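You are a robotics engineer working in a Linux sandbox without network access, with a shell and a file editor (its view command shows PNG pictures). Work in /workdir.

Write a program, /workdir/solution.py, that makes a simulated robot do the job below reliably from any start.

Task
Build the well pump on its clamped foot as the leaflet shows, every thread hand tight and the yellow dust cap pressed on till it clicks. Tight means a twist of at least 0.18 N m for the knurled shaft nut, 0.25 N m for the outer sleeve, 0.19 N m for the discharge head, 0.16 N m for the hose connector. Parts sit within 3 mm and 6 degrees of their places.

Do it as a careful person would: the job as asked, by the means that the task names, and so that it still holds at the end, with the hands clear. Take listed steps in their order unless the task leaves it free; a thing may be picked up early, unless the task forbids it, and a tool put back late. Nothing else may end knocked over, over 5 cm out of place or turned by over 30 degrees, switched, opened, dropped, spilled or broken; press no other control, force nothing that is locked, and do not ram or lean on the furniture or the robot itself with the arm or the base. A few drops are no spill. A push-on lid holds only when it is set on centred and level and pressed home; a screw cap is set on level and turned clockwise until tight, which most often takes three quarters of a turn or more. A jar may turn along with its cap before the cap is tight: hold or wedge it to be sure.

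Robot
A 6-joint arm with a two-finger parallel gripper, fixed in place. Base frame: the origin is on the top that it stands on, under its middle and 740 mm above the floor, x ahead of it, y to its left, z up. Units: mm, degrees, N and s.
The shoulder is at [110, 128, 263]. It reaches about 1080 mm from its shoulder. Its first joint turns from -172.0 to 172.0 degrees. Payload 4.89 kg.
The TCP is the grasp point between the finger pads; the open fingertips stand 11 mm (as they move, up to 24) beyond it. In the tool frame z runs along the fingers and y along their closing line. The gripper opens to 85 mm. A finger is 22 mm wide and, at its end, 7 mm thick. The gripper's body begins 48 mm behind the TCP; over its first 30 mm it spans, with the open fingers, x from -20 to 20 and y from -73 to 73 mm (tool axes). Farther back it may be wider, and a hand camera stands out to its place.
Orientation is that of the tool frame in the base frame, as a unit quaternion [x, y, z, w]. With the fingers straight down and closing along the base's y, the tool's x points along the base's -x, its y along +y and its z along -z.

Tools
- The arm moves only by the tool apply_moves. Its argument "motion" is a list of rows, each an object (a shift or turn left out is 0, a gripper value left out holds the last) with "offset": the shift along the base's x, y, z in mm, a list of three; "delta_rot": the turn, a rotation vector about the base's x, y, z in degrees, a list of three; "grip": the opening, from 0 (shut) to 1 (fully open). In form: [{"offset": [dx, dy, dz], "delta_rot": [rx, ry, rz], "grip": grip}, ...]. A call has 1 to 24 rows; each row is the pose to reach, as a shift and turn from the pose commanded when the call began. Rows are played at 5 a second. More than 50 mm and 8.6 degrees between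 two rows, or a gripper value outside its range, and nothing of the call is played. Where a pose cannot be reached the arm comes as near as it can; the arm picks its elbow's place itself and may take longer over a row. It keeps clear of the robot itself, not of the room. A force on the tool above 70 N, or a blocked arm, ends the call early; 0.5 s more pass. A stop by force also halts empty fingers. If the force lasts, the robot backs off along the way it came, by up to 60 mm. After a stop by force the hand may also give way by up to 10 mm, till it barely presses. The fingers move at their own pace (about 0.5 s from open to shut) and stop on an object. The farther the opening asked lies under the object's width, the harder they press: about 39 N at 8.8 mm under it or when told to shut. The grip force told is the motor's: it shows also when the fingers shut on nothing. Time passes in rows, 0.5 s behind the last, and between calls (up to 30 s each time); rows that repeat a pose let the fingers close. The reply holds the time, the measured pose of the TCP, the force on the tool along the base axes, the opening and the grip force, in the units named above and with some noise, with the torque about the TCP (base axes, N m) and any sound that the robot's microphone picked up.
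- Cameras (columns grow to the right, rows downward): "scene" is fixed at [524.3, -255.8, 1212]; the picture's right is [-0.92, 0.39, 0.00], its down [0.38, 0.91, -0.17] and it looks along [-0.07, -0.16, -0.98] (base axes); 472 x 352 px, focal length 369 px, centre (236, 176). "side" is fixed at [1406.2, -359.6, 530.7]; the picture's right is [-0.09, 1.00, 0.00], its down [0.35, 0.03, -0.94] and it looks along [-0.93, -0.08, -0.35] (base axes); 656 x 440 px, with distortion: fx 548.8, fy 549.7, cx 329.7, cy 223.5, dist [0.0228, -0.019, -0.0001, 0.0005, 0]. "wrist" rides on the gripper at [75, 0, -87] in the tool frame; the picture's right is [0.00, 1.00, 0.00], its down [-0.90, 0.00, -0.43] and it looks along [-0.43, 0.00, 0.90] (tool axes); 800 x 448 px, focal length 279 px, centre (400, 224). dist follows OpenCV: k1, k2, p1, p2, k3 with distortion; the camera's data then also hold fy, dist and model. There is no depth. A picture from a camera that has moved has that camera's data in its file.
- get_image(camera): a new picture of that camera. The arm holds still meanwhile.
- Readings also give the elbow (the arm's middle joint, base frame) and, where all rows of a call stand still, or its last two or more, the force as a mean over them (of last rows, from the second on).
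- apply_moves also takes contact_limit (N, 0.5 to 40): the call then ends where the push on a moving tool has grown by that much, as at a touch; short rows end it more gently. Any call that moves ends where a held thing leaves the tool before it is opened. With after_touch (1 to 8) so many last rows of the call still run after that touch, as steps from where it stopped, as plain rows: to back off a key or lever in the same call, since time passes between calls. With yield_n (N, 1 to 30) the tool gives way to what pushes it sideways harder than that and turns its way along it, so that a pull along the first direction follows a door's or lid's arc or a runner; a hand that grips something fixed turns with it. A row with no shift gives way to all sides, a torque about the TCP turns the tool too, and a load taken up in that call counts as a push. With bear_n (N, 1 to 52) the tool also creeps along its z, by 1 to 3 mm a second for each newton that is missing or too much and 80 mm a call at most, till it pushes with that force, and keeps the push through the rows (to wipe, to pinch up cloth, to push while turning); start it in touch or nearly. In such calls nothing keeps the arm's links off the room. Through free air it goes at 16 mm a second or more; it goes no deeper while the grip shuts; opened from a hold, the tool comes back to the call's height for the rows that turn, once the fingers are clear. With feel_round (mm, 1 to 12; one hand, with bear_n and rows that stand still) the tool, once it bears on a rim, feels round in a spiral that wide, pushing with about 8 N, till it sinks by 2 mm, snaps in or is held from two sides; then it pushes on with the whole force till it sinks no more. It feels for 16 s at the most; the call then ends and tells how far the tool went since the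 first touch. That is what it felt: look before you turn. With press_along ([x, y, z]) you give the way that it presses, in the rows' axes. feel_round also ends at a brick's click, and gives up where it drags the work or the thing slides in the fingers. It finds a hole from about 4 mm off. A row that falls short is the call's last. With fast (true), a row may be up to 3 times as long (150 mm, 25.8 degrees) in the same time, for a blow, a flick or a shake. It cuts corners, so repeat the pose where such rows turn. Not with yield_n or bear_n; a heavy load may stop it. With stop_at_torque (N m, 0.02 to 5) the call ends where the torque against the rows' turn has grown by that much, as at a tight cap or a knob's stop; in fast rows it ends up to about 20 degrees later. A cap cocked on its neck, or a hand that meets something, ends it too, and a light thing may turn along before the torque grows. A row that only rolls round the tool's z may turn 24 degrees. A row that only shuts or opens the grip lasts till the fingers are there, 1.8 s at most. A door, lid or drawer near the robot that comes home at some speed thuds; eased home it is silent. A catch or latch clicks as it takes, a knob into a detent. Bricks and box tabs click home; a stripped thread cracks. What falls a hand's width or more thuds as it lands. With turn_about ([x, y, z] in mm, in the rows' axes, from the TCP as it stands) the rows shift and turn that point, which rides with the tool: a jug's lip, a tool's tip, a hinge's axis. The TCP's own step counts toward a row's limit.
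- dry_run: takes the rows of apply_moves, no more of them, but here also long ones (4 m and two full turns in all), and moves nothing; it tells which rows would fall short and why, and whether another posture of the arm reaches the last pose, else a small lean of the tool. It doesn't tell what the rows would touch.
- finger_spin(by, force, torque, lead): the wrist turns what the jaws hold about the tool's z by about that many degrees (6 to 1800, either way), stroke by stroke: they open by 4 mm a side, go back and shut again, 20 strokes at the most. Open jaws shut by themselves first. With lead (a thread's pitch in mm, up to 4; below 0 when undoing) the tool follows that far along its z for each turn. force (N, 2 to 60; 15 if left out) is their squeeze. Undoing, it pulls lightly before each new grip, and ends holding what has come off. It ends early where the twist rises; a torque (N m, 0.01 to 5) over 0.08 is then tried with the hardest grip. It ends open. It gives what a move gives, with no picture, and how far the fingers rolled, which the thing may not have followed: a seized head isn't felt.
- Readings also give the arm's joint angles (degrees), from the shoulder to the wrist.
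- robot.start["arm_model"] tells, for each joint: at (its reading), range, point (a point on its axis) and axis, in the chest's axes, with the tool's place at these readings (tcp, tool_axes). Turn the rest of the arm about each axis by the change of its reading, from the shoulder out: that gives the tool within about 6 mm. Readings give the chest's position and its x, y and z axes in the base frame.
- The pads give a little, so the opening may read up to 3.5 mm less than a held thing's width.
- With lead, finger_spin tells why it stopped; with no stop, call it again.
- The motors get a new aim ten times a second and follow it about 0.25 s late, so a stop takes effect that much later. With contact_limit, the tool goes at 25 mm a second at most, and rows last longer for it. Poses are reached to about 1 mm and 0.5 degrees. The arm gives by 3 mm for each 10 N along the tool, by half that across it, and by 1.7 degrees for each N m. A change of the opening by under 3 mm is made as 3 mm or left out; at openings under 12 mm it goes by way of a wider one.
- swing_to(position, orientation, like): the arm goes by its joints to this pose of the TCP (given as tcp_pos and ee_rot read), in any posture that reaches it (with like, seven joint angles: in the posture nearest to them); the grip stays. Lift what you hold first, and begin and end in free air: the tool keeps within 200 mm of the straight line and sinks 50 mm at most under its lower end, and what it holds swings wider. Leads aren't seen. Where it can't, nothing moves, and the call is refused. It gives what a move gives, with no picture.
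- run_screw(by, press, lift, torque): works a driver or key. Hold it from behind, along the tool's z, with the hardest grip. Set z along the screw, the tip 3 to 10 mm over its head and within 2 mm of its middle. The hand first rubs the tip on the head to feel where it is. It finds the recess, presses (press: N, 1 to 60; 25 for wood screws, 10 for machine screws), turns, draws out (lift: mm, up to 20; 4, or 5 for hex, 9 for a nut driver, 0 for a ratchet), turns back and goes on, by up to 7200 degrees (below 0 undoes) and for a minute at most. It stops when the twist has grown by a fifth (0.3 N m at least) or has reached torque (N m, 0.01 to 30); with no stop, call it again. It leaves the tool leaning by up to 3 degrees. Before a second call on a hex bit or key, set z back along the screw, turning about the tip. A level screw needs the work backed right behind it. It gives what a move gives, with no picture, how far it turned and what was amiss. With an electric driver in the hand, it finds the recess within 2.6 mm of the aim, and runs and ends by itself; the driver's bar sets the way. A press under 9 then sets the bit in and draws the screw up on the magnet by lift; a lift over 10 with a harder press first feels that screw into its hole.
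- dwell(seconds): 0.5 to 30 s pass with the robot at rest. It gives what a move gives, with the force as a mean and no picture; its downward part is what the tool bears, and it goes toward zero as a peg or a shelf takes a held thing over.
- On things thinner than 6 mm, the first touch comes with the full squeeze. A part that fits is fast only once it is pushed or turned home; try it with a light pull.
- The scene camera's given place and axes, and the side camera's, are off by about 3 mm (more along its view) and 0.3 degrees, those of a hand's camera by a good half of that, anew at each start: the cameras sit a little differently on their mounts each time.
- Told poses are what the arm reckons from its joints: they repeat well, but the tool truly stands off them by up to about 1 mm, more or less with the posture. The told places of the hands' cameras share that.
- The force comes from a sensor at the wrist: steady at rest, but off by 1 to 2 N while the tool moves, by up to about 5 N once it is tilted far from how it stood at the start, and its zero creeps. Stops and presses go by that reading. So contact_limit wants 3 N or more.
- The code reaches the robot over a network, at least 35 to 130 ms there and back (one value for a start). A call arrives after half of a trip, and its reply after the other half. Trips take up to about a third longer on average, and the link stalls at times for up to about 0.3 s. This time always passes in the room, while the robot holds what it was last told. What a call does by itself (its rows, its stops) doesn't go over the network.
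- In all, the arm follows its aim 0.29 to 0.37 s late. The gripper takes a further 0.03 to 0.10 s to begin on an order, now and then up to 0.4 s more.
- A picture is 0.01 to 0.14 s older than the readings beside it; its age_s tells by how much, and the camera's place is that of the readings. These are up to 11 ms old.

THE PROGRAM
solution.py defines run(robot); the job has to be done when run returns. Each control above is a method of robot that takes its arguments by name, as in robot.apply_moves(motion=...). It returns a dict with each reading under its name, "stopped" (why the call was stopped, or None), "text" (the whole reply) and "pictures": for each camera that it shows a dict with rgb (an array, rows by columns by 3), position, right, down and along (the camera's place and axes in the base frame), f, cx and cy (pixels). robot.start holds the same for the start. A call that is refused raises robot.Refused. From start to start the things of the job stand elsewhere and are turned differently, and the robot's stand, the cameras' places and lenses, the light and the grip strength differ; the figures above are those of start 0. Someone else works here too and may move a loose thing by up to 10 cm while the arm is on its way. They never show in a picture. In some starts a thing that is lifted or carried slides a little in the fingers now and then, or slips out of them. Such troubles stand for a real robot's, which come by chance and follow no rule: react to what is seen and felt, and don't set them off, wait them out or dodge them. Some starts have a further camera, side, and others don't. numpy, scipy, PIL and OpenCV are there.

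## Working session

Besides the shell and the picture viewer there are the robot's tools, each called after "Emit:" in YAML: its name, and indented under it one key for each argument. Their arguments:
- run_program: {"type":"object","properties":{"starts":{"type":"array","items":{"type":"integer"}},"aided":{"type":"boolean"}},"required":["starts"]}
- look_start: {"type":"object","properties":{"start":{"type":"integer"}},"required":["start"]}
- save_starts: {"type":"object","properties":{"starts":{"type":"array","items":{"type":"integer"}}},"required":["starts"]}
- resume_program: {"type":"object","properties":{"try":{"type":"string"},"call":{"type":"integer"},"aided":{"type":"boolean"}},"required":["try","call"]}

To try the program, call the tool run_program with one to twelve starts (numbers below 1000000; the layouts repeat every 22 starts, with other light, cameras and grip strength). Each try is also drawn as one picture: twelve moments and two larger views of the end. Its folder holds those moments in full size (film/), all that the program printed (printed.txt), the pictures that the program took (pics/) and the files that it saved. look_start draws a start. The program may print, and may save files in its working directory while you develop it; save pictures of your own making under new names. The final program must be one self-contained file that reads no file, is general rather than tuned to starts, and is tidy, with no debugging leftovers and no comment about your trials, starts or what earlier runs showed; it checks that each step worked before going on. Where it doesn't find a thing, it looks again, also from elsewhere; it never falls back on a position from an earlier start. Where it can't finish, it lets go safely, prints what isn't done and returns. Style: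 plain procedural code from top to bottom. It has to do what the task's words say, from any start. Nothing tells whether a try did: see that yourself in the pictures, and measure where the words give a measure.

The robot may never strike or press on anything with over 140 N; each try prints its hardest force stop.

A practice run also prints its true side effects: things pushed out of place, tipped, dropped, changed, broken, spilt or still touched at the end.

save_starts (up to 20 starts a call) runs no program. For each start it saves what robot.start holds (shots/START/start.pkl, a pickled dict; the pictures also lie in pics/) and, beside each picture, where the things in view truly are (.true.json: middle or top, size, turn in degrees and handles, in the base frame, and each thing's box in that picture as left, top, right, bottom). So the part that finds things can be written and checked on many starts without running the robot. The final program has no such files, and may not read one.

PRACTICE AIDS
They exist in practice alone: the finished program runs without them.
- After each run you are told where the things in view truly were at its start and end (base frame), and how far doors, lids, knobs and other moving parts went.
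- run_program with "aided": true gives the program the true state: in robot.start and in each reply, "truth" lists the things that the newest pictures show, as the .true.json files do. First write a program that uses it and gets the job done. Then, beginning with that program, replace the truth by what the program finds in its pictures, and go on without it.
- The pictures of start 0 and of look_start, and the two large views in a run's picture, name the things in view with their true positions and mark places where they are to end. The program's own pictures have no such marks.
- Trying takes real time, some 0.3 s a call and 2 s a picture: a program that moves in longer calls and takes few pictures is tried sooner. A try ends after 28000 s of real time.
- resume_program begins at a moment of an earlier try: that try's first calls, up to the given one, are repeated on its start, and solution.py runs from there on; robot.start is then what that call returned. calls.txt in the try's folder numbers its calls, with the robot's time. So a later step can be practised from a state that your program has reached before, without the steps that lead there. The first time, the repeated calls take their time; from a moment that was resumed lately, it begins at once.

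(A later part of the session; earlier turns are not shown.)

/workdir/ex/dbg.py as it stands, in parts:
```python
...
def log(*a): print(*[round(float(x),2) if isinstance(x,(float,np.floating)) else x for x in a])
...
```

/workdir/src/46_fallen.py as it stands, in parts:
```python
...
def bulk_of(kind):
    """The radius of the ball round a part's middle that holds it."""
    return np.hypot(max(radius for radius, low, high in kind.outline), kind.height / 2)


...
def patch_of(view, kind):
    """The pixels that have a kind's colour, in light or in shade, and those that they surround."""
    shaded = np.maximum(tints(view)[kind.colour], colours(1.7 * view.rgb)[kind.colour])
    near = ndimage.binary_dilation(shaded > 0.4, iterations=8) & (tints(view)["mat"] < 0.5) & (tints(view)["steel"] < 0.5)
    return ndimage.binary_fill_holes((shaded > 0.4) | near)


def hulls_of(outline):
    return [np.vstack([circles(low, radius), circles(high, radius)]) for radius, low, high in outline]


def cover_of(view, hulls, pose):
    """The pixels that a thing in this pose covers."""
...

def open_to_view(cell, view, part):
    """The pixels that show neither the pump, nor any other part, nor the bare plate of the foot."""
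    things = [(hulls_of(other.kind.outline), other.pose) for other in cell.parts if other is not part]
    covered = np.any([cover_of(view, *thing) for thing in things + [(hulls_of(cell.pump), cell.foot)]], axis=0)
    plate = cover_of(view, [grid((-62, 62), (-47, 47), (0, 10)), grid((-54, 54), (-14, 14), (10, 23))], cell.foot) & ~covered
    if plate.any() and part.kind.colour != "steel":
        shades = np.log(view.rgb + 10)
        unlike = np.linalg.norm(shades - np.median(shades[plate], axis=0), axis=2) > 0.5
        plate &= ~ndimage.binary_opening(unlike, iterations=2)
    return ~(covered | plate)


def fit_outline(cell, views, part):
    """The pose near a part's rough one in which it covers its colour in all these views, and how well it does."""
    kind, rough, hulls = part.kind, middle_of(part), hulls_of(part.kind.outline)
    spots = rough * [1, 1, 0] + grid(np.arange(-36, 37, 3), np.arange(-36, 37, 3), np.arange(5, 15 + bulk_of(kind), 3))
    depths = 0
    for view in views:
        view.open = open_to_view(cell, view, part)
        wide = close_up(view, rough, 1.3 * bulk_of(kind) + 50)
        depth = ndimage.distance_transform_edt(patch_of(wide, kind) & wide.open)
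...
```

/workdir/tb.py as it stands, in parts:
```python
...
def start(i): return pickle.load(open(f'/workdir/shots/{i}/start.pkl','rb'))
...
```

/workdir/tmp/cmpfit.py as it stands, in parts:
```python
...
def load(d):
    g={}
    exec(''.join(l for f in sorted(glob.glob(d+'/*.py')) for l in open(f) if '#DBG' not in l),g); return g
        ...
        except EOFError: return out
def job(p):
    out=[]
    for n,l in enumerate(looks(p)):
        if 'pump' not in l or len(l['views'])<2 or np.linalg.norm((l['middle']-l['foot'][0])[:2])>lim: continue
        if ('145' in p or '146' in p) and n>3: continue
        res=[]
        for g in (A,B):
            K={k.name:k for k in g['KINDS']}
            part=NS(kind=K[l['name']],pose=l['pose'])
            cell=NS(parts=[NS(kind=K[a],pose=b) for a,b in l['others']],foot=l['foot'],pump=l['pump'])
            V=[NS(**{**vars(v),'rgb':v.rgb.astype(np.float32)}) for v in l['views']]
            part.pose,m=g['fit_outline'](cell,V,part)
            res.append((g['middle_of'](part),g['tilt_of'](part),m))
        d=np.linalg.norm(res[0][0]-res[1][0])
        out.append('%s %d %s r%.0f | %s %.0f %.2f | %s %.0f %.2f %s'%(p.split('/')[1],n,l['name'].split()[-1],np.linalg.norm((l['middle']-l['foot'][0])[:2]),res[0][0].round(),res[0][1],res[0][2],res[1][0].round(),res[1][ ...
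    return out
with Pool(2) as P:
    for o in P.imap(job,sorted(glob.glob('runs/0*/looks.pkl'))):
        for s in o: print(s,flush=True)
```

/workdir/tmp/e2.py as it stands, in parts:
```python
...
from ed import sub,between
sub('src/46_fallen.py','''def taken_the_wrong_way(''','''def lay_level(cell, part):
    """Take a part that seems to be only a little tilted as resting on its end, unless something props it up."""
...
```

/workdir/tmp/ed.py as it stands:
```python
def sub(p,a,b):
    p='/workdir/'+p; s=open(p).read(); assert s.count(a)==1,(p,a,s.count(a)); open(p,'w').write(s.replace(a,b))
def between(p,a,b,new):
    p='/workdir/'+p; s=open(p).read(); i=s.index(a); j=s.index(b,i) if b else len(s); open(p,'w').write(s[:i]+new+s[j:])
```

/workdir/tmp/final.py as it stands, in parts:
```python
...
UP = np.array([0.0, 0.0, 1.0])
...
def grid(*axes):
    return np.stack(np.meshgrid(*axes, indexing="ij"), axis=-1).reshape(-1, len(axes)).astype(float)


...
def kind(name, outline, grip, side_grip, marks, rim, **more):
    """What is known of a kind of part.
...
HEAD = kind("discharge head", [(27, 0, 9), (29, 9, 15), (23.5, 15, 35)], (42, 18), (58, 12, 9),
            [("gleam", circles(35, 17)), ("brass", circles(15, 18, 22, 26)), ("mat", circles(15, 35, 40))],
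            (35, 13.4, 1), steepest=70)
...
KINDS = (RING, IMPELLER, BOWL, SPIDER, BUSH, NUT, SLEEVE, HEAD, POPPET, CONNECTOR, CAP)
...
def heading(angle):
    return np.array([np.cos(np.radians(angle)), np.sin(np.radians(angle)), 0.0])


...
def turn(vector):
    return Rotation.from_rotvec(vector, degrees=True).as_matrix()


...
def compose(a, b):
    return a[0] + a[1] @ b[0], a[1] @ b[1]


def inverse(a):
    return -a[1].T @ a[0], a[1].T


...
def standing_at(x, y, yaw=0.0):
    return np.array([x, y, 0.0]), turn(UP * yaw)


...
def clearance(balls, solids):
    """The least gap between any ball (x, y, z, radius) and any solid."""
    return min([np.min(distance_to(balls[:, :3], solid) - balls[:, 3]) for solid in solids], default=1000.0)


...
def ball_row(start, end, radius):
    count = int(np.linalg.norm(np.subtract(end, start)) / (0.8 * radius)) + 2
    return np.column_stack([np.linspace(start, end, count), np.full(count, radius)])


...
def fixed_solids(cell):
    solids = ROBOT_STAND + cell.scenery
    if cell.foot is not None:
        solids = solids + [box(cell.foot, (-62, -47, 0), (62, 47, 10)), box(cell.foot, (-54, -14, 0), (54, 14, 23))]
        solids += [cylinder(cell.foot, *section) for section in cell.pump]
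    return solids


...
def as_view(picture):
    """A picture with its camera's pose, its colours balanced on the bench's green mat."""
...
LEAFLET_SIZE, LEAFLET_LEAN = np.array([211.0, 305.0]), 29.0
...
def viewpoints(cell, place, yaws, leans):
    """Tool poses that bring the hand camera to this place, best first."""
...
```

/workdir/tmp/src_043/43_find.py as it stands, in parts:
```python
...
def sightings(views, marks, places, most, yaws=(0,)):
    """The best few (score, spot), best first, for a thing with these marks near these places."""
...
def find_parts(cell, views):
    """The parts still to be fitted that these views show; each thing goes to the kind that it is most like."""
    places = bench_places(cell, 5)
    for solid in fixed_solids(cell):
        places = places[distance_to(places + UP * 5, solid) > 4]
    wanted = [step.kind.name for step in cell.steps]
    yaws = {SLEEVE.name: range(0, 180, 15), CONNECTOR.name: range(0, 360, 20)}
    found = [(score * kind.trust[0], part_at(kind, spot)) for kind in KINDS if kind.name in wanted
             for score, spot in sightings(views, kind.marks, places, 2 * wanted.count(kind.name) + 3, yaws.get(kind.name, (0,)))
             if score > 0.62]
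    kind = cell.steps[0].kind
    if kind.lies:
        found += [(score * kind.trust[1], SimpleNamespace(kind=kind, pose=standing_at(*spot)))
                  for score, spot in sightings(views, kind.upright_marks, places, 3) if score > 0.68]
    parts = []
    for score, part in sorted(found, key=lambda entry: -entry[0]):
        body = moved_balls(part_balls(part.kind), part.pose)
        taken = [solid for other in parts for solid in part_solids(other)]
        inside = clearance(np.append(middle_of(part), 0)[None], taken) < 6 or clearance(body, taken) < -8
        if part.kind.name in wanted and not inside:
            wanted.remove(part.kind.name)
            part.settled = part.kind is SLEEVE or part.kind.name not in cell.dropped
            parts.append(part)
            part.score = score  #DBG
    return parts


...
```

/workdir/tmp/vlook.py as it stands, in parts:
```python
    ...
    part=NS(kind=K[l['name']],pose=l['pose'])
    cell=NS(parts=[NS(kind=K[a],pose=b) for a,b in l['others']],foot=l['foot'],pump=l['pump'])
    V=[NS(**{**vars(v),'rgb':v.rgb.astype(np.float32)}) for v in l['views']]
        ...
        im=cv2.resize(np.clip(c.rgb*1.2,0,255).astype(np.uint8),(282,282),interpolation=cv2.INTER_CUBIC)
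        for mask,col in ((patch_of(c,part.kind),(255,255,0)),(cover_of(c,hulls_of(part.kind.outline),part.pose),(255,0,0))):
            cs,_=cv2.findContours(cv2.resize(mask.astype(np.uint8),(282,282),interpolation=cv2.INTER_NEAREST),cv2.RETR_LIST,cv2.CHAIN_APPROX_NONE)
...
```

```bash
cd /workdir && ./pr 045_start10 150 | awk '/TEST stage/{f=1} /TEST outer/{f=0} f' | head -40
```

```text
=== TEST stage impeller
rim [ 2.2  -0.28 -5.25] 0.97
PICK [616.39 -46.77  26.58] 340.0 -25.0 19.98
  picking stage impeller [610.16 -44.51   0.  ]
  grip [-0.64  0.57  0.  ] 0.82 39.5 36.9 y 0.99
   true [-3.85  0.25 21.89] tilt 0 yaw -116.0 off axis 
DROP stage impeller from [ 537. -111.  158.] [([547.0, -145.0, 17.0], 139)]
LOST stage impeller
16 hea 1.00/150 nut 1.00/2 bus 0.99/72 imp 0.96/2 imp 0.96/0 cap 0.95/-1 pop 0.95/2 imp 0.94/3 spi 0.94/2 bow 0.93/97 bow 0.93/5 sle 0.92/4 rin 0.91/3
16 bus 1.00/74 hea 1.00/150 sle 1.00/3 imp 1.00/3 pop 1.00/3 imp 1.00/4 nut 1.00/2 rin 0.99/2 imp 0.98/3 spi 0.98/3 cap 0.96/-1 bow 0.96/103 bow 0.95/
RETRY
16 hea 1.00/151 nut 0.99/1 imp 0.96/2 imp 0.96/1 imp 0.96/1 pop 0.96/3 sle 0.95/2 cap 0.95/-1 spi 0.93/2 bus 0.93/74 bow 0.93/3 bow 0.93/102 bow 0.92/
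16 bus 1.00/75 hea 1.00/149 imp 1.00/2 sle 1.00/4 pop 1.00/2 imp 1.00/1 nut 1.00/4 imp 1.00/2 rin 0.98/2 bow 0.97/101 spi 0.96/3 cap 0.96/-1 bow 0.96/
candidate 0.88 [ 180.82 -350.02    0.  ]
candidate 0.87 [ 215.35 -339.86    0.  ]
candidate 0.85 [ 239.24 -329.35    0.  ]
  fitted [ 246.51 -365.92   22.45] 29.99
  ends [6.26 7.  ]
EXAMINED stage impeller [ 246.51 -365.92   22.45] tilt 29.99 low 7.91 match 0.74 2
candidate 0.88 [ 180.82 -350.02    0.  ]
candidate 0.87 [ 215.35 -339.86    0.  ]
candidate 0.85 [ 239.24 -329.35    0.  ]
candidate 0.84 [  81.66 -306.32    0.  ]
  fitted [  -2.09 -259.07   22.95] 56.45
  ends [0.54 7.  ]
EXAMINED stage impeller [  -2.09 -259.07   22.95] tilt 56.45 low 3.41 match 0.0 2
RETRY
16 hea 1.00/151 nut 1.00/1 imp 0.96/0 imp 0.96/2 imp 0.96/2 pop 0.96/3 cap 0.96/-1 sle 0.95/4 bus 0.94/74 spi 0.94/2 bow 0.94/3 bow 0.92/102 bow 0.92/
16 bus 1.00/74 hea 1.00/150 nut 1.00/1 pop 1.00/2 imp 1.00/2 sle 1.00/4 imp 0.99/2 imp 0.99/1 rin 0.98/3 spi 0.97/3 bow 0.97/101 cap 0.96/-1 bow 0.96/
candidate 0.87 [ 180.44 -350.2     0.  ]
candidate 0.86 [ 215.9  -340.61    0.  ]
candidate 0.84 [ 199.82 -323.04    0.  ]
candidate 0.83 [  79.61 -306.32    0.  ]
  fitted [ 106.65 -361.19   12.69] 158.22
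  ends [7.   0.58]
EXAMINED stage impeller [ 106.65 -361.19    5.25] tilt 0.0 low -0.0 match 0.0 2
RETRY
16 hea 1.00/151 nut 1.00/1 imp 0.96/2 bus 0.96/74 imp 0.96/1 cap 0.96/-1 pop 0.95/3 sle 0.95/6 imp 0.95/2 spi 0.94/2 bow 0.93/3 bow 0.92/102 bow 0.92/
16 bus 1.00/75 hea 1.00/150 imp 1.00/2 pop 1.00/2 sle 1.00/3 nut 1.00/2 imp 1.00/4 imp 0.99/2 rin 0.98/3 bow 0.97/100 spi 0.97/3 cap 0.96/-1 bow 0.95/
candidate 0.87 [ 180.26 -350.2     0.  ]
```

```bash
cd /workdir && grep -h "^things" runs/045_start1/printed.txt runs/045_start10/printed.txt; python3 - <<'EOF'
import cv2,numpy as np
a=[cv2.imread(f'/workdir/runs/045_start{s}/film.png') for s in (1,10)]
a=[i[600:1000,:640] for i in a]
cv2.imwrite('/workdir/tmp/two.png',np.hstack(a))
EOF
```

```text
things 18 [ 417.64 -339.46   10.  ] leaflet [ 258.94 -516.96    0.  ] 135.75
things 19 [ 559.74 -244.81   10.  ] leaflet [ 417.24 -471.11    0.  ] 133.5
```

View /workdir/tmp/two.png

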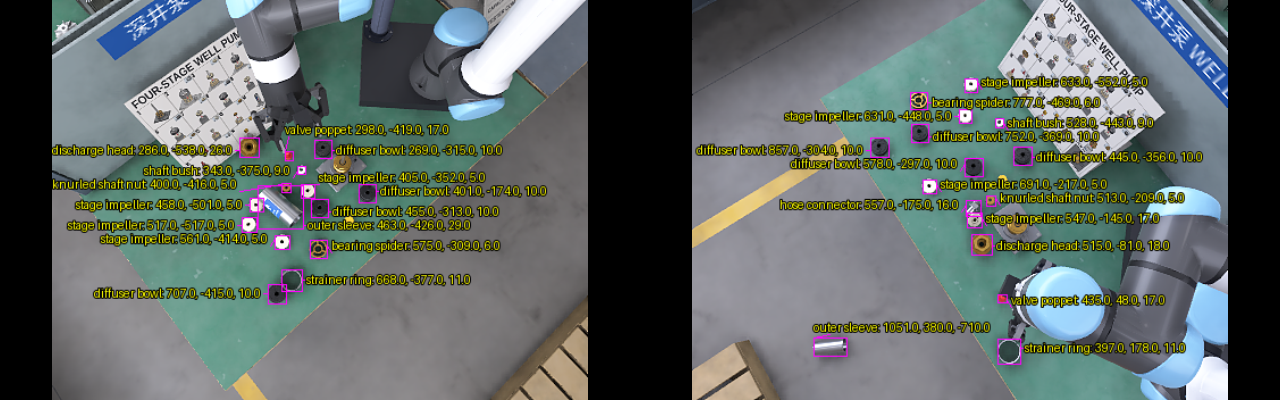

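```bash
cd /workdir && cat > tmp/off1.py <<'EOF'
import sys,glob,pickle,numpy as np,cv2
from types import SimpleNamespace as NS
exec(''.join(l for f in sorted(glob.glob('src/*.py')) for l in open(f) if '#DBG' not in l))
np.set_printoptions(precision=1,suppress=True)
def looks(p):
    out=[];f=open(p,'rb')
    while True:
        try: out.append(pickle.load(f))
        except EOFError: return out
L=[l for l in looks('runs/045_start1/looks.pkl') if l['name']=='discharge head']
l=L[-1]; K={k.name:k for k in KINDS}
cell=NS(parts=[NS(kind=K[a],pose=b) for a,b in l['others']],foot=l['foot'],pump=l['pump'],scenery=l['scenery'],held=None,reply={'joint angles':[0]*7})
st=pickle.load(open('shots/1/start.pkl','rb'))
tool=np.array(st['tcp_pos'],float),Rotation.from_quat(st['ee_rot']).as_matrix()
cell.mount=compose(inverse(tool),as_view(st['pictures']['wrist']).told)
middle=np.array([292.9,-521.3,17.5]); height=200+2*bulk_of(HEAD)
print('top',len(viewpoints(cell,middle*[1,1,0]+UP*(height+20),range(0,360,15),(-25,-10))))
for way in range(0,360,20):
    place=middle*[1,1,0]+(heading(way)*0.65+UP)*height; sight=ball_row(middle,place,15)
    print(way,round(clearance(sight[sight[:,2]>60],fixed_solids(cell))),len(viewpoints(cell,place,range(way-90,way+91,15),(-35,-25,-45))),len(viewpoints(cell,place,range(0,360,15),(-35,-25,-45))))
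EOF
python3 tmp/off1.py
```

```text
top 36
0 47 39 69
20 53 36 69
40 56 36 69
60 55 36 69
80 51 36 69
100 44 26 60
120 35 16 47
140 25 8 31
160 15 1 5
180 6 0 0
200 -12 0 0
220 -25 0 0
240 -22 0 0
260 -1 0 0
280 10 0 0
300 19 8 18
320 29 22 41
340 39 35 56
```

```bash
cd /workdir && cp -r src tmp/src_045 && cat > tmp/e3.py <<'EOF'
import sys; sys.path.insert(0,'/workdir/tmp')
from ed import sub,between
between('src/46_fallen.py','def open_to_view(','def fit_outline(','''def sheet_cover(cell, view):
    """The pixels that the leaflet covers."""
    half, tall = LEAFLET_SIZE
    sheet = compose(cell.leaflet, (np.zeros(3), turn([-LEAFLET_LEAN, 0, 0])))
    points = grid(np.linspace(-half - 8, half + 8, 24), (0,), np.linspace(5, tall + 12, 18))
    ahead = (sheet[0] + points @ sheet[1].T - view.camera[0]) @ view.camera[1][:, 2] > 20
    return cover_of(view, [points[ahead]] if ahead.any() else [], sheet)


def open_to_view(cell, view, part):
    """The pixels that show neither the leaflet, nor the pump, nor any other part, nor the bare plate of the foot."""
    things = [(hulls_of(other.kind.outline), other.pose) for other in cell.parts if other is not part]
    covered = np.any([cover_of(view, *thing) for thing in things + [(hulls_of(cell.pump), cell.foot)]], axis=0)
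    plate = cover_of(view, [grid((-62, 62), (-47, 47), (0, 10)), grid((-54, 54), (-14, 14), (10, 23))], cell.foot) & ~covered
    if plate.any() and part.kind.colour != "steel":
        shades = np.log(view.rgb + 10)
        unlike = np.linalg.norm(shades - np.median(shades[plate], axis=0), axis=2) > 0.5
        plate &= ~ndimage.binary_opening(unlike, iterations=2)
    return ~(covered | plate | sheet_cover(cell, view))


''')
sub('src/43_find.py','''    kind = cell.steps[0].kind
    if kind.lies:
        found += [(score * kind.trust[1], SimpleNamespace(kind=kind, pose=standing_at(*spot)))
                  for score, spot in sightings(views, kind.upright_marks, places, 3) if score > 0.68]
''','''    found += [(score * kind.trust[1], SimpleNamespace(kind=kind, pose=standing_at(*spot))) for kind in KINDS
              if kind.lies and kind.name in wanted and (kind is cell.steps[0].kind or kind.name in cell.dropped)
              for score, spot in sightings(views, kind.upright_marks, places, 3) if score > 0.68]
''')
EOF
python3 tmp/e3.py
python3 - <<'EOF'
s=open('/workdir/tmp/vlook.py').read()
s=s.replace("pump=l['pump'])","pump=l['pump'],leaflet=leaf(l))").replace("rows=[]\nfor","def leaf(l):\n    (c,R),h=l['scenery'][1]; return c-R@[0,255,225],R\nrows=[]\nfor")
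s=s.replace("(patch_of(c,part.kind),(255,255,0))","(patch_of(c,part.kind)&c.open,(255,255,0))")
open('/workdir/tmp/vlook.py','w').write(s)
s=open('/workdir/tmp/cmpfit.py').read()
s=s.replace("pump=l['pump'])","pump=l['pump'],leaflet=leaf(l))").replace("def job(p):","def leaf(l):\n    (c,R),h=l['scenery'][1]; return c-R@[0,255,225],R\ndef near(l):\n    c,R=leaf(l); q=(l['middle']-c)@R; return abs(q[0])<290 and q[1]>-lim\ndef job(p):")
s=s.replace("or np.linalg.norm((l['middle']-l['foot'][0])[:2])>lim: continue","or len(l['scenery'])!=2 or not near(l) or len(out)>5: continue")
s=s.replace("glob.glob('runs/0*/looks.pkl')","glob.glob('runs/03[6-9]*/looks.pkl')+glob.glob('runs/04*/looks.pkl')")
open('/workdir/tmp/cmpleaf.py','w').write(s)
EOF
OMP_NUM_THREADS=1 timeout 550 python3 tmp/cmpleaf.py tmp/src_045 70
```

```text
036_start21 10 spider r195 | [ 592. -276.    6.] 1 0.92 | [ 592. -276.    6.] 1 0.92 
036_start3 6 sleeve r458 | [ 394. -884.   77.] 138 0.71 | [ 396. -861.   74.] 125 0.00 <<<
036_start3 10 sleeve r458 | [ 394. -883.   78.] 137 0.72 | [ 393. -859.   88.] 120 0.00 <<<
036_start3 14 sleeve r455 | [ 389. -867.   80.] 51 0.74 | [ 400. -866.   65.] 111 0.00 <<<
036_start3 18 sleeve r459 | [ 395. -885.   76.] 137 0.72 | [ 391. -857.   73.] 113 0.00 <<<
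036_start3 23 sleeve r459 | [ 391. -878.   79.] 133 0.72 | [ 395. -860.   89.] 118 0.00 <<<
036_start3 27 sleeve r453 | [ 389. -869.   81.] 129 0.74 | [ 387. -849.   65.] 4 0.38 <<<
037_start21 30 ring r231 | [ 555. -367.   46.] 47 0.76 | [ 570. -344.   29.] 89 0.85 <<<
038_start114 2 bush r293 | [ 102. -641.   11.] 72 0.86 | [ 102. -641.   11.] 72 0.86 
038_start114 3 bush r297 | [ 103. -641.   11.] 72 0.86 | [ 103. -641.   11.] 72 0.85 
038_start114 4 bush r304 | [  66. -618.   29.] 21 0.71 | [ 103. -641.   11.] 74 0.84 <<<
038_start114 5 bush r313 | [  65. -613.   32.] 49 0.71 | [ 103. -641.   11.] 74 0.87 <<<
038_start114 6 bush r292 | [ 103. -641.   11.] 72 0.85 | [ 103. -641.   11.] 72 0.85 
038_start114 7 bush r293 | [ 103. -641.   11.] 74 0.84 | [ 103. -641.   11.] 72 0.85 
039_start131 1 spider r185 | [ 591. -267.    6.] 180 0.92 | [ 591. -267.    6.] 180 0.92 
045_start1 11 head r283 | [ 262. -564.   33.] 52 0.72 | [ 285. -538.   18.] 178 0.95 <<<
045_start1 12 head r269 | [ 256. -554.   39.] 126 0.78 | [ 285. -538.   18.] 178 0.95 <<<
045_start1 13 head r290 | [ 273. -566.   31.] 43 0.77 | [ 285. -539.   18.] 179 0.94 <<<
045_start1 14 head r316 | [ 248. -583.   40.] 61 0.72 | [ 285. -539.   18.] 180 0.95 <<<
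045_start1 15 head r269 | [ 255. -556.   37.] 128 0.78 | [ 286. -538.   18.] 178 0.95 <<<
045_start1 16 head r290 | [ 273. -566.   31.] 43 0.77 | [ 285. -539.   18.] 180 0.94 <<<
045_start10 7 impeller r321 | [ 235. -383.   49.] 132 0.79 | [ 217. -392.   24.] 128 0.76 <<<
045_start10 8 impeller r288 | [ 254. -374.   40.] 138 0.72 | [ 208. -401.   20.] 59 0.80 <<<
045_start10 9 impeller r263 | [ 258. -354.   30.] 32 0.75 | [ 217. -385.   21.] 105 0.00 <<<
045_start10 10 impeller r268 | [ 247. -366.   22.] 30 0.74 | [ 258. -354.    5.] 0 0.00 <<<
045_start10 11 impeller r321 | [ 235. -384.   49.] 133 0.79 | [ 216. -393.   22.] 127 0.75 <<<
045_start10 12 impeller r288 | [ 254. -374.   40.] 141 0.72 | [ 205. -402.   20.] 119 0.78 <<<
045_start13 9 connector r164 | [ 180. -523.   17.] 97 0.77 | [ 180. -523.   17.] 97 0.77 
045_start17 6 cap r193 | [ 620. -262.    9.] 180 0.85 | [ 620. -262.    9.] 180 0.85 
045_start4 4 head r199 | [  99. -430.   18.] 180 0.87 | [  99. -430.   18.] 180 0.93 
```

```bash
cd /workdir && python3 tmp/vlook.py 045_start1:12 045_start10:7 045_start10:8
```

```text
045_start1:12 [ 285.2 -538.2   18.2] 178 0.95
045_start10:7 [ 216.6 -391.9   23.7] 128 0.76
045_start10:8 [ 208.2 -400.9   20. ] 59 0.8
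```

View /workdir/tmp/vlook.png

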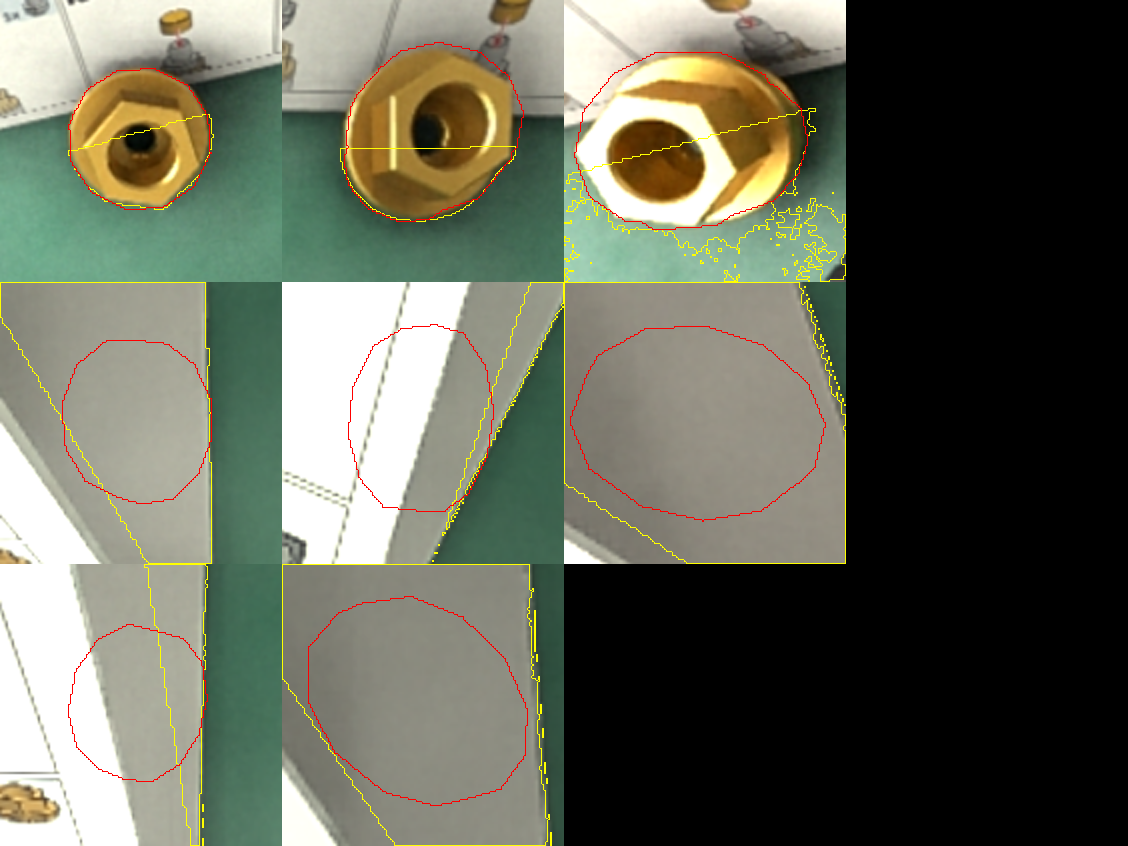

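```bash
cd /workdir && ls && wc -l src/*.py && cat mk mkfinal && grep -n "sheet_cover" src/*.py
```

```text
ex
mk
mkfinal
pics
pr
runs
shots
sm
solution.py
src
start0
tb.py
tmp
   20 src/00_head.py
   76 src/05_kinds.py
  113 src/10_geom.py
  111 src/20_room.py
  159 src/30_move.py
  125 src/40_see.py
   46 src/42_bench.py
  145 src/43_find.py
  197 src/44_survey.py
  196 src/46_fallen.py
   98 src/50_grasp.py
  220 src/55_handle.py
  337 src/60_fit.py
 1843 total
#!/bin/bash
cat src/*.py ex/dbg.py - > solution.py
#!/usr/bin/env python3
import glob,re,ast,builtins,sys
text='\n\n\n'.join(''.join(l for l in open(f) if '#DBG' not in l).strip('\n') for f in sorted(glob.glob('/workdir/src/*.py')))+'\n'
text=text.replace('the parts\n\n\n','the parts\n\n')
text=re.sub(r'\n{4,}','\n\n\n',text)
tree=ast.parse(text)
# undefined / unused names
top=set(dir(builtins))
for n in ast.walk(tree):
    if isinstance(n,(ast.FunctionDef,ast.ClassDef)): top.add(n.name)
    elif isinstance(n,ast.Name) and isinstance(n.ctx,ast.Store): top.add(n.id)
    elif isinstance(n,ast.arg): top.add(n.arg)
    elif isinstance(n,ast.alias): top.add((n.asname or n.name).split('.')[0])
    elif isinstance(n,ast.ExceptHandler) and n.name: top.add(n.name)
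loads={n.id for n in ast.walk(tree) if isinstance(n,ast.Name) and isinstance(n.ctx,ast.Load)}
print('undefined',loads-top)
print('unused top',[n.name for n in tree.body if isinstance(n,ast.FunctionDef) and n.name not in loads],[t.id for n in tree.body if isinstance(n,ast.Assign) for x in n.targets for t in ast.walk(x) if isinstance(t,ast.Name) and t.id not in loads])
for f in tree.body:
    if isinstance(f,ast.FunctionDef):
        st={n.id for n in ast.walk(f) if isinstance(n,ast.Name) and isinstance(n.ctx,ast.Store)}|{a.arg for a in ast.walk(f) if isinstance(a,ast.arg)}
        ld={n.id for n in ast.walk(f) if isinstance(n,ast.Name) and isinstance(n.ctx,ast.Load)}
        if st-ld-{'_'}: print(' unused in',f.name,st-ld-{'_'})
print('lines',text.count('\n'),'longest',max(map(len,text.split('\n'))))
open(sys.argv[1] if len(sys.argv)>1 else '/workdir/solution.py','w').write(text)
src/46_fallen.py:49:def sheet_cover(cell, view):
src/46_fallen.py:67:    return ~(covered | plate | sheet_cover(cell, view))
```

```bash
cd /workdir && ./mkfinal && cat src/00_head.py src/05_kinds.py src/10_geom.py src/20_room.py
```

```text
undefined set()
unused top ['run'] []
 unused in viewpoints {'score'}
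 unused in bulk_of {'low', 'high'}
lines 1809 longest 128
"""Build the four-stage well pump on its clamped foot, in the order of the leaflet.

Lengths are in mm, angles in degrees, forces in N and twists in N m; all places are in the base frame.
A pose is a pair (position, rotation matrix). A part's pose has its origin at the middle of the part's
lower end and its z along the part's axis.
"""
from types import SimpleNamespace

import cv2
import numpy as np
from scipy import ndimage
from scipy.optimize import least_squares, minimize
from scipy.spatial.transform import Rotation

UP = np.array([0.0, 0.0, 1.0])


class Unfinished(Exception):
    """The job can't be carried on."""


# ---------------------------------------------------------------- the parts

def grid(*axes):
    return np.stack(np.meshgrid(*axes, indexing="ij"), axis=-1).reshape(-1, len(axes)).astype(float)


def circles(height, *radii):
    angles = np.arange(12) * np.pi / 6
    return np.vstack([np.column_stack([r * np.cos(angles + r), r * np.sin(angles + r), np.full(12, height)]) for r in radii])


def oblong(height, half_length, half_width):
    return np.vstack([grid(np.linspace(-half_length, half_length, 6)[1:-1], (-half_width, half_width), (height,)),
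                      grid((-half_length, half_length), np.linspace(-half_width, half_width, 5)[1:-1], (height,))])


def kind(name, outline, grip, side_grip, marks, rim, **more):
    """What is known of a kind of part.

    outline: (radius, low, high) of each stretch along its axis
    grip: the width gripped as it stands, and how low the fingertips go
    side_grip: the width gripped as it lies, where along its axis, and how far past the axis the fingertips go
    marks: (colour, points) that show on the part and round it as it waits on the mat, its own colour first
    rim: (height, radius, how the colour changes outward) of a sharp circle seen from above
    lies: it waits on its side; upright_marks then show once it has been stood up
    trust: how much its marks and its upright_marks count against those of another kind
    ends: "alike" or "shaped", or else (inner radius, outer radius, how strong a pattern, whether the upper end has it)
    steepest: the most that the hand's lean and the part's tilt may add up to when it is stood up
    """
    usual = dict(colour=marks[0][0], lies=False, upright_marks=marks, trust=(1.0, 1.0), ends="shaped", steepest=115)
    return SimpleNamespace(name=name, outline=outline, grip=grip, side_grip=side_grip, marks=marks, rim=rim,
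                           height=outline[-1][2], **{**usual, **more})


RING = kind("strainer ring", [(29, 0, 22)], (58, 6), (58, 11, 9),
            [("not mat", circles(22, 28)), ("mat", circles(0, 6, 14)), ("mat", circles(22, 35, 38))],
            (22, 28.4, -1), colour="steel", ends="alike")
IMPELLER = kind("stage impeller", [(20, 0, 10.5)], (40, 1.5), (40, 5, 10),
                [("white", circles(10, 10, 17.5)), ("mat", circles(10, 23.5, 28))],
                (10, 19.9, -1), ends=(7.5, 13, 0.07, False))
BOWL = kind("diffuser bowl", [(25.5, 0, 20)], (51, 3), (51, 10, 9),
            [("dark", circles(20, 10, 17, 24)), ("mat", circles(18, 28.5, 34))],
            (20, 6.2, 1), ends=(10, 20, 0.065, True))
SPIDER = kind("bearing spider", [(25.5, 0, 12)], (51, 1.5), (51, 6, 10),
              [("gleam", circles(12, 10.5, 23.5)), ("dim", circles(12, 3, 17)), ("mat", circles(12, 30, 34))],
              (12, 25.1, -1), ends="alike")
BUSH = kind("shaft bush", [(9, 0, 9.5), (12, 9.5, 18)], (24, 11), (24, 14, 8),
            [("white", circles(18, 9)), ("dim", circles(18, 1.5)), ("mat", circles(16, 17, 21))],
            (18, 5.7, 1), steepest=55)
NUT = kind("knurled shaft nut", [(13, 0, 10)], (26, 1.5), (26, 5, 10),
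           [("brass", circles(10, 8, 11)), ("dim", circles(10, 1)), ("mat", circles(10, 17, 21))],
           (10, 4.4, 1), ends="alike")
SLEEVE = kind("outer sleeve", [(30, 0, 124)], (58, 96), (58, 72, 14),
              [("steel", oblong(55, 45, 8)), ("not mat", oblong(45, 60, 22)), ("mat", oblong(45, 69, 34))],
              (124, 28.65, -1), lies=True, trust=(1.0, 1.15), ends="alike", steepest=60,
              upright_marks=[("not mat", circles(124, 12, 24)), ("steel", circles(124, 28.3)), ("dim", circles(124, 6)),
                             ("mat", circles(124, 35, 39))])
HEAD = kind("discharge head", [(27, 0, 9), (29, 9, 15), (23.5, 15, 35)], (42, 18), (58, 12, 9),
            [("gleam", circles(35, 17)), ("brass", circles(15, 18, 22, 26)), ("mat", circles(15, 35, 40))],
            (35, 13.4, 1), steepest=70)
POPPET = kind("valve poppet", [(12, 0, 6), (6, 6, 33)], (12, 22), (12, 22, 8),
              [("red", circles(33, 2)), ("red", circles(5, 8)), ("mat", circles(5, 16, 20))],
              (4, 11.5, (-1.5, 1.5, 0)), steepest=65)
CONNECTOR = kind("hose connector", [(12.5, 0, 8), (17.5, 8, 20), (10, 20, 43)], (21, 22), (21, 33, 8),
                 [("steel", grid((-11, -7.5, -4), (-7, 0, 7), (32,))), ("steel", grid((2, 7, 12, 18), (-4, 0, 4), (24,))),
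                  ("not mat", grid((-19, -16), (-6, 0, 6), (26,))), ("mat", grid((4, 9, 14, 19), (-14, 14), (18,))),
                  ("mat", oblong(20, 27, 24))],
                 (43, 7.6, 1), lies=True, trust=(0.85, 0.9), steepest=55,
                 upright_marks=[("steel", circles(20, 13.5)), ("steel", circles(43, 8.5)), ("dim", circles(43, 2)),
                                ("mat", circles(20, 22, 26))])
CAP = kind("dust cap", [(14, 0, 17)], (27, 4), (27, 8, 8),
           [("yellow", circles(17, 1.5)), ("yellow", circles(17, 6, 11)), ("mat", circles(15, 18, 22))],
           (16.5, 13.3, (-1.5, -0.5, 1)), ends=(0, 11.5, 0.025, False), steepest=70)
KINDS = (RING, IMPELLER, BOWL, SPIDER, BUSH, NUT, SLEEVE, HEAD, POPPET, CONNECTOR, CAP)
FOOT_MARKS = [("brass", circles(55, 14, 19)), ("steel", oblong(10, 55, 40)), ("mat", oblong(10, 66, 51))]

# ---------------------------------------------------------------- poses

def unit(v):
    return np.asarray(v, float) / np.linalg.norm(v)


def heading(angle):
    return np.array([np.cos(np.radians(angle)), np.sin(np.radians(angle)), 0.0])


def bearing(v):
    return np.degrees(np.arctan2(v[1], v[0]))


def wrap(angle, period=360.0):
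    return (angle + period / 2) % period - period / 2


def turn(vector):
    return Rotation.from_rotvec(vector, degrees=True).as_matrix()


def turn_between(start, end):
    return Rotation.from_matrix(end @ start.T).as_rotvec(degrees=True)


def hand_rotation(yaw, lean=0.0):
    """Fingers down, the camera looking toward yaw. A negative lean brings the camera over the fingertips."""
    return turn(UP * yaw) @ turn([0, 180 - lean, 0])


def frame_along(axis):
    """A rotation whose z is this axis."""
    side = np.cross(UP, axis)
    side = unit(side) if np.linalg.norm(side) > 1e-6 else np.array([0.0, 1.0, 0.0])
    return np.column_stack([np.cross(side, axis), side, axis])


def compose(a, b):
    return a[0] + a[1] @ b[0], a[1] @ b[1]


def inverse(a):
    return -a[1].T @ a[0], a[1].T


def shifted(pose, shift):
    return pose[0] + np.asarray(shift, float), pose[1]


def line_between(start, end, step, step_angle):
    """Poses on the straight way from start (left out) to end."""
    shift, spin = end[0] - start[0], turn_between(start[1], end[1])
    count = int(max(1, np.ceil(np.linalg.norm(shift) / step), np.ceil(np.linalg.norm(spin) / step_angle)))
    return [(start[0] + shift * k / count, turn(spin * k / count) @ start[1]) for k in range(1, count + 1)]


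# ---------------------------------------------------------------- the arm

SHOULDER = np.array([60.0, 0.0, 263.0])
UPPER_ARM, FOREARM, WRIST_LINK, WRIST_ASIDE, HAND_LENGTH = 425.0, 392.0, 100.0, 134.0, 242.0
JOINT_LOW = np.array([-165.0, -90.0, 12.0, -60.0, 35.0, -170.0])
JOINT_HIGH = np.array([165.0, 105.0, 158.0, 267.0, 145.0, 170.0])


def arm_joints(pose):
    """The six joint angles for a tool pose in the arm's usual posture, or None where it is out of reach."""
    place, axes = pose
    wrist = place - HAND_LENGTH * axes[:, 2] - SHOULDER
    radius = np.hypot(wrist[0], wrist[1])
    if radius < WRIST_ASIDE + 30:
        return None
    pan = bearing(wrist) - np.degrees(np.arcsin(WRIST_ASIDE / radius))
    ahead, left = heading(pan), heading(pan + 90)
    link = unit(np.cross(axes[:, 2], left))
    reach = wrist - WRIST_LINK * link
    out, rise = reach @ ahead, reach[2]
    cos_elbow = (out ** 2 + rise ** 2 - UPPER_ARM ** 2 - FOREARM ** 2) / (2 * UPPER_ARM * FOREARM)
    if abs(cos_elbow) > 1:
        return None
    elbow = np.arccos(cos_elbow)
    lift = np.arctan2(out, rise) - np.arctan2(FOREARM * np.sin(elbow), UPPER_ARM + FOREARM * cos_elbow)
    pitch = np.degrees(lift + elbow + np.arctan2(link[2], link @ ahead))
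    joints = np.array([pan, np.degrees(lift), np.degrees(elbow), pitch, np.degrees(np.arccos(axes[:, 2] @ left)),
                       np.degrees(np.arctan2(link @ axes[:, 1], -link @ axes[:, 0]))])
    return joints if np.all((joints > JOINT_LOW) & (joints < JOINT_HIGH)) else None


def arm_chain(joints):
    """The tool's pose at these joint angles, and the arm's links as (end, end, radius)."""
    pan, lift, elbow, pitch, yaw, roll = joints
    ahead, left = heading(pan), heading(pan + 90)

    def leaning(angle):
        return np.sin(np.radians(angle)) * ahead + np.cos(np.radians(angle)) * UP

    knee = SHOULDER + UPPER_ARM * leaning(lift)
    end = knee + FOREARM * leaning(lift + elbow)
    link = leaning(lift + elbow - pitch + 90)
    wrist = end + WRIST_ASIDE * left + WRIST_LINK * link
    z = np.cos(np.radians(yaw)) * left + np.sin(np.radians(yaw)) * np.cross(left, link)
    x = turn(z * roll) @ -link
    links = [(SHOULDER + 138 * left, knee + 138 * left, 62), (knee + 138 * left, knee + 20 * left, 58), (knee, end, 44),
             (end, end + WRIST_ASIDE * left, 48), (wrist - (WRIST_LINK + 15) * link, wrist, 46),
             (wrist - 15 * z, wrist + 90 * z, 44)]
    return (wrist + HAND_LENGTH * z, np.column_stack([x, np.cross(z, x), z])), links


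def fingertip(gap):
    """How far the fingertips stand beyond the TCP at this opening."""
    return min(23.7, np.sqrt(57.5 ** 2 - (gap / 2 - 5.5) ** 2) - 33.1)


# ---------------------------------------------------------------- what the arm must keep clear of

def cylinder(pose, radius, low, high):
    return compose(pose, (UP * (low + high) / 2, np.eye(3))), np.array([radius, (high - low) / 2])


def box(pose, low, high):
    low, high = np.array(low, float), np.array(high, float)
    return compose(pose, ((low + high) / 2, np.eye(3))), (high - low) / 2


def standing_at(x, y, yaw=0.0):
    return np.array([x, y, 0.0]), turn(UP * yaw)


ROBOT_STAND = [box(standing_at(0, 0), (-122, -224, 74), (162, 224, 116)), cylinder(standing_at(60, 0), 112, 0, 80),
               cylinder(standing_at(60, 0), 78, 0, 345), cylinder(standing_at(-79, -174), 27, 100, 1500)]
MAST_GUARD = box(standing_at(0, 0), (-140, -224, 0), (-98, -150, 1500))
MAST_BERTHS = (129, 50, 91)  # how far the arm's control keeps the elbow, the forearm and the wrist from the camera's mast


def distance_to(points, solid):
    (centre, axes), half = solid
    local = np.abs((points - centre) @ axes)
    if len(half) == 2:
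        local = np.column_stack([np.hypot(local[:, 0], local[:, 1]), local[:, 2]])
    beyond = local - half
    return np.linalg.norm(np.maximum(beyond, 0), axis=1) + np.minimum(beyond.max(axis=1), 0)


def clearance(balls, solids):
    """The least gap between any ball (x, y, z, radius) and any solid."""
    return min([np.min(distance_to(balls[:, :3], solid) - balls[:, 3]) for solid in solids], default=1000.0)


def moved_balls(balls, pose):
    return np.column_stack([pose[0] + balls[:, :3] @ pose[1].T, balls[:, 3]])


def ball_row(start, end, radius):
    count = int(np.linalg.norm(np.subtract(end, start)) / (0.8 * radius)) + 2
    return np.column_stack([np.linspace(start, end, count), np.full(count, radius)])


def hand_balls(gap):
    """The gripper and its camera at this opening, as balls in the tool frame."""
    tip, side = fingertip(gap), gap / 2
    rows = [ball_row((0, 0, -104), (0, 0, -135), 38), ball_row((-34, 0, -97), (-34, 0, -120), 25),
            ball_row((40, 0, -118), (70, 0, -108), 11), ball_row((80, 0, -98), (82, 0, -104), 20)]
    for y in (-1, 1):
        rows.append(ball_row((0, 0, -75), (0, y * 32, -82), 20))
        for x in (-1, 1):
            rows += [ball_row((x * 8, y * (side + 3.5), tip - 3), (x * 8, y * (side + 3.5), tip - 36), 3.6),
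                     ball_row((x * 7, y * (side + 7), tip - 27), (x * 7, y * (side + 24), tip - 50), 7),
                     ball_row((x * 7, y * (side + 24), tip - 50), (x * 7, y * (54 + gap / 9), -64 - gap / 4), 9),
                     ball_row((x * 13, y * (side + 7), tip - 44), (x * 13, y * 13, -77), 7)]
    return np.vstack(rows)


def part_solids(part):
    return [cylinder(part.pose, *section) for section in part.kind.outline]


def part_balls(kind):
    """A part's outline as points in its own frame."""
    rim = np.array([heading(angle) for angle in range(0, 360, 30)])
    points = [rim * radius + UP * z for radius, low, high in kind.outline
              for z in np.linspace(low, high, 2 + int((high - low) / 15))]
    return np.column_stack([np.vstack(points), np.zeros(12 * len(points))])


def sections_of(step):
    """What a step adds to the pump's outline."""
    return [(radius, low + step.seat, high + step.seat) for radius, low, high in step.kind.outline]


def fixed_solids(cell):
    solids = ROBOT_STAND + cell.scenery
    if cell.foot is not None:
        solids = solids + [box(cell.foot, (-62, -47, 0), (62, 47, 10)), box(cell.foot, (-54, -14, 0), (54, 14, 23))]
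        solids += [cylinder(cell.foot, *section) for section in cell.pump]
    return solids


def all_solids(cell, without=None):
    return fixed_solids(cell) + [solid for part in cell.parts if part is not without and part is not cell.held
                                 for solid in part_solids(part)]


def link_balls(joints):
    return [ball_row(*link) for link in arm_chain(joints)[1]]


def mast_room(links):
    return min(distance_to(link[:, :3], MAST_GUARD).min() - berth for link, berth in zip(links[1:], MAST_BERTHS))


def room_at(pose, balls, solids):
    """How much room the hand (these balls) and the arm have at a tool pose; far below zero where it is out of reach."""
    joints = arm_joints(pose)
    if joints is None:
        return -1000.0
    hand = moved_balls(balls, pose)
    links = link_balls(joints)
    arm, long_links, wrist = np.vstack(links), np.vstack(links[:3]), np.vstack(links[4:] + [hand])
    gaps = np.linalg.norm(wrist[:, None, :3] - long_links[None, :, :3], axis=2) - wrist[:, 3:] - long_links[:, 3]
    bulky = np.vstack([hand[hand[:, 3] > 8], arm])
    return min(clearance(hand, solids), clearance(np.vstack(links[3:]), solids) - 5, mast_room(links),
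               clearance(long_links, solids[len(ROBOT_STAND):]) - 5, np.min(bulky[:, 2] - bulky[:, 3]), gaps.min() + 6)
```

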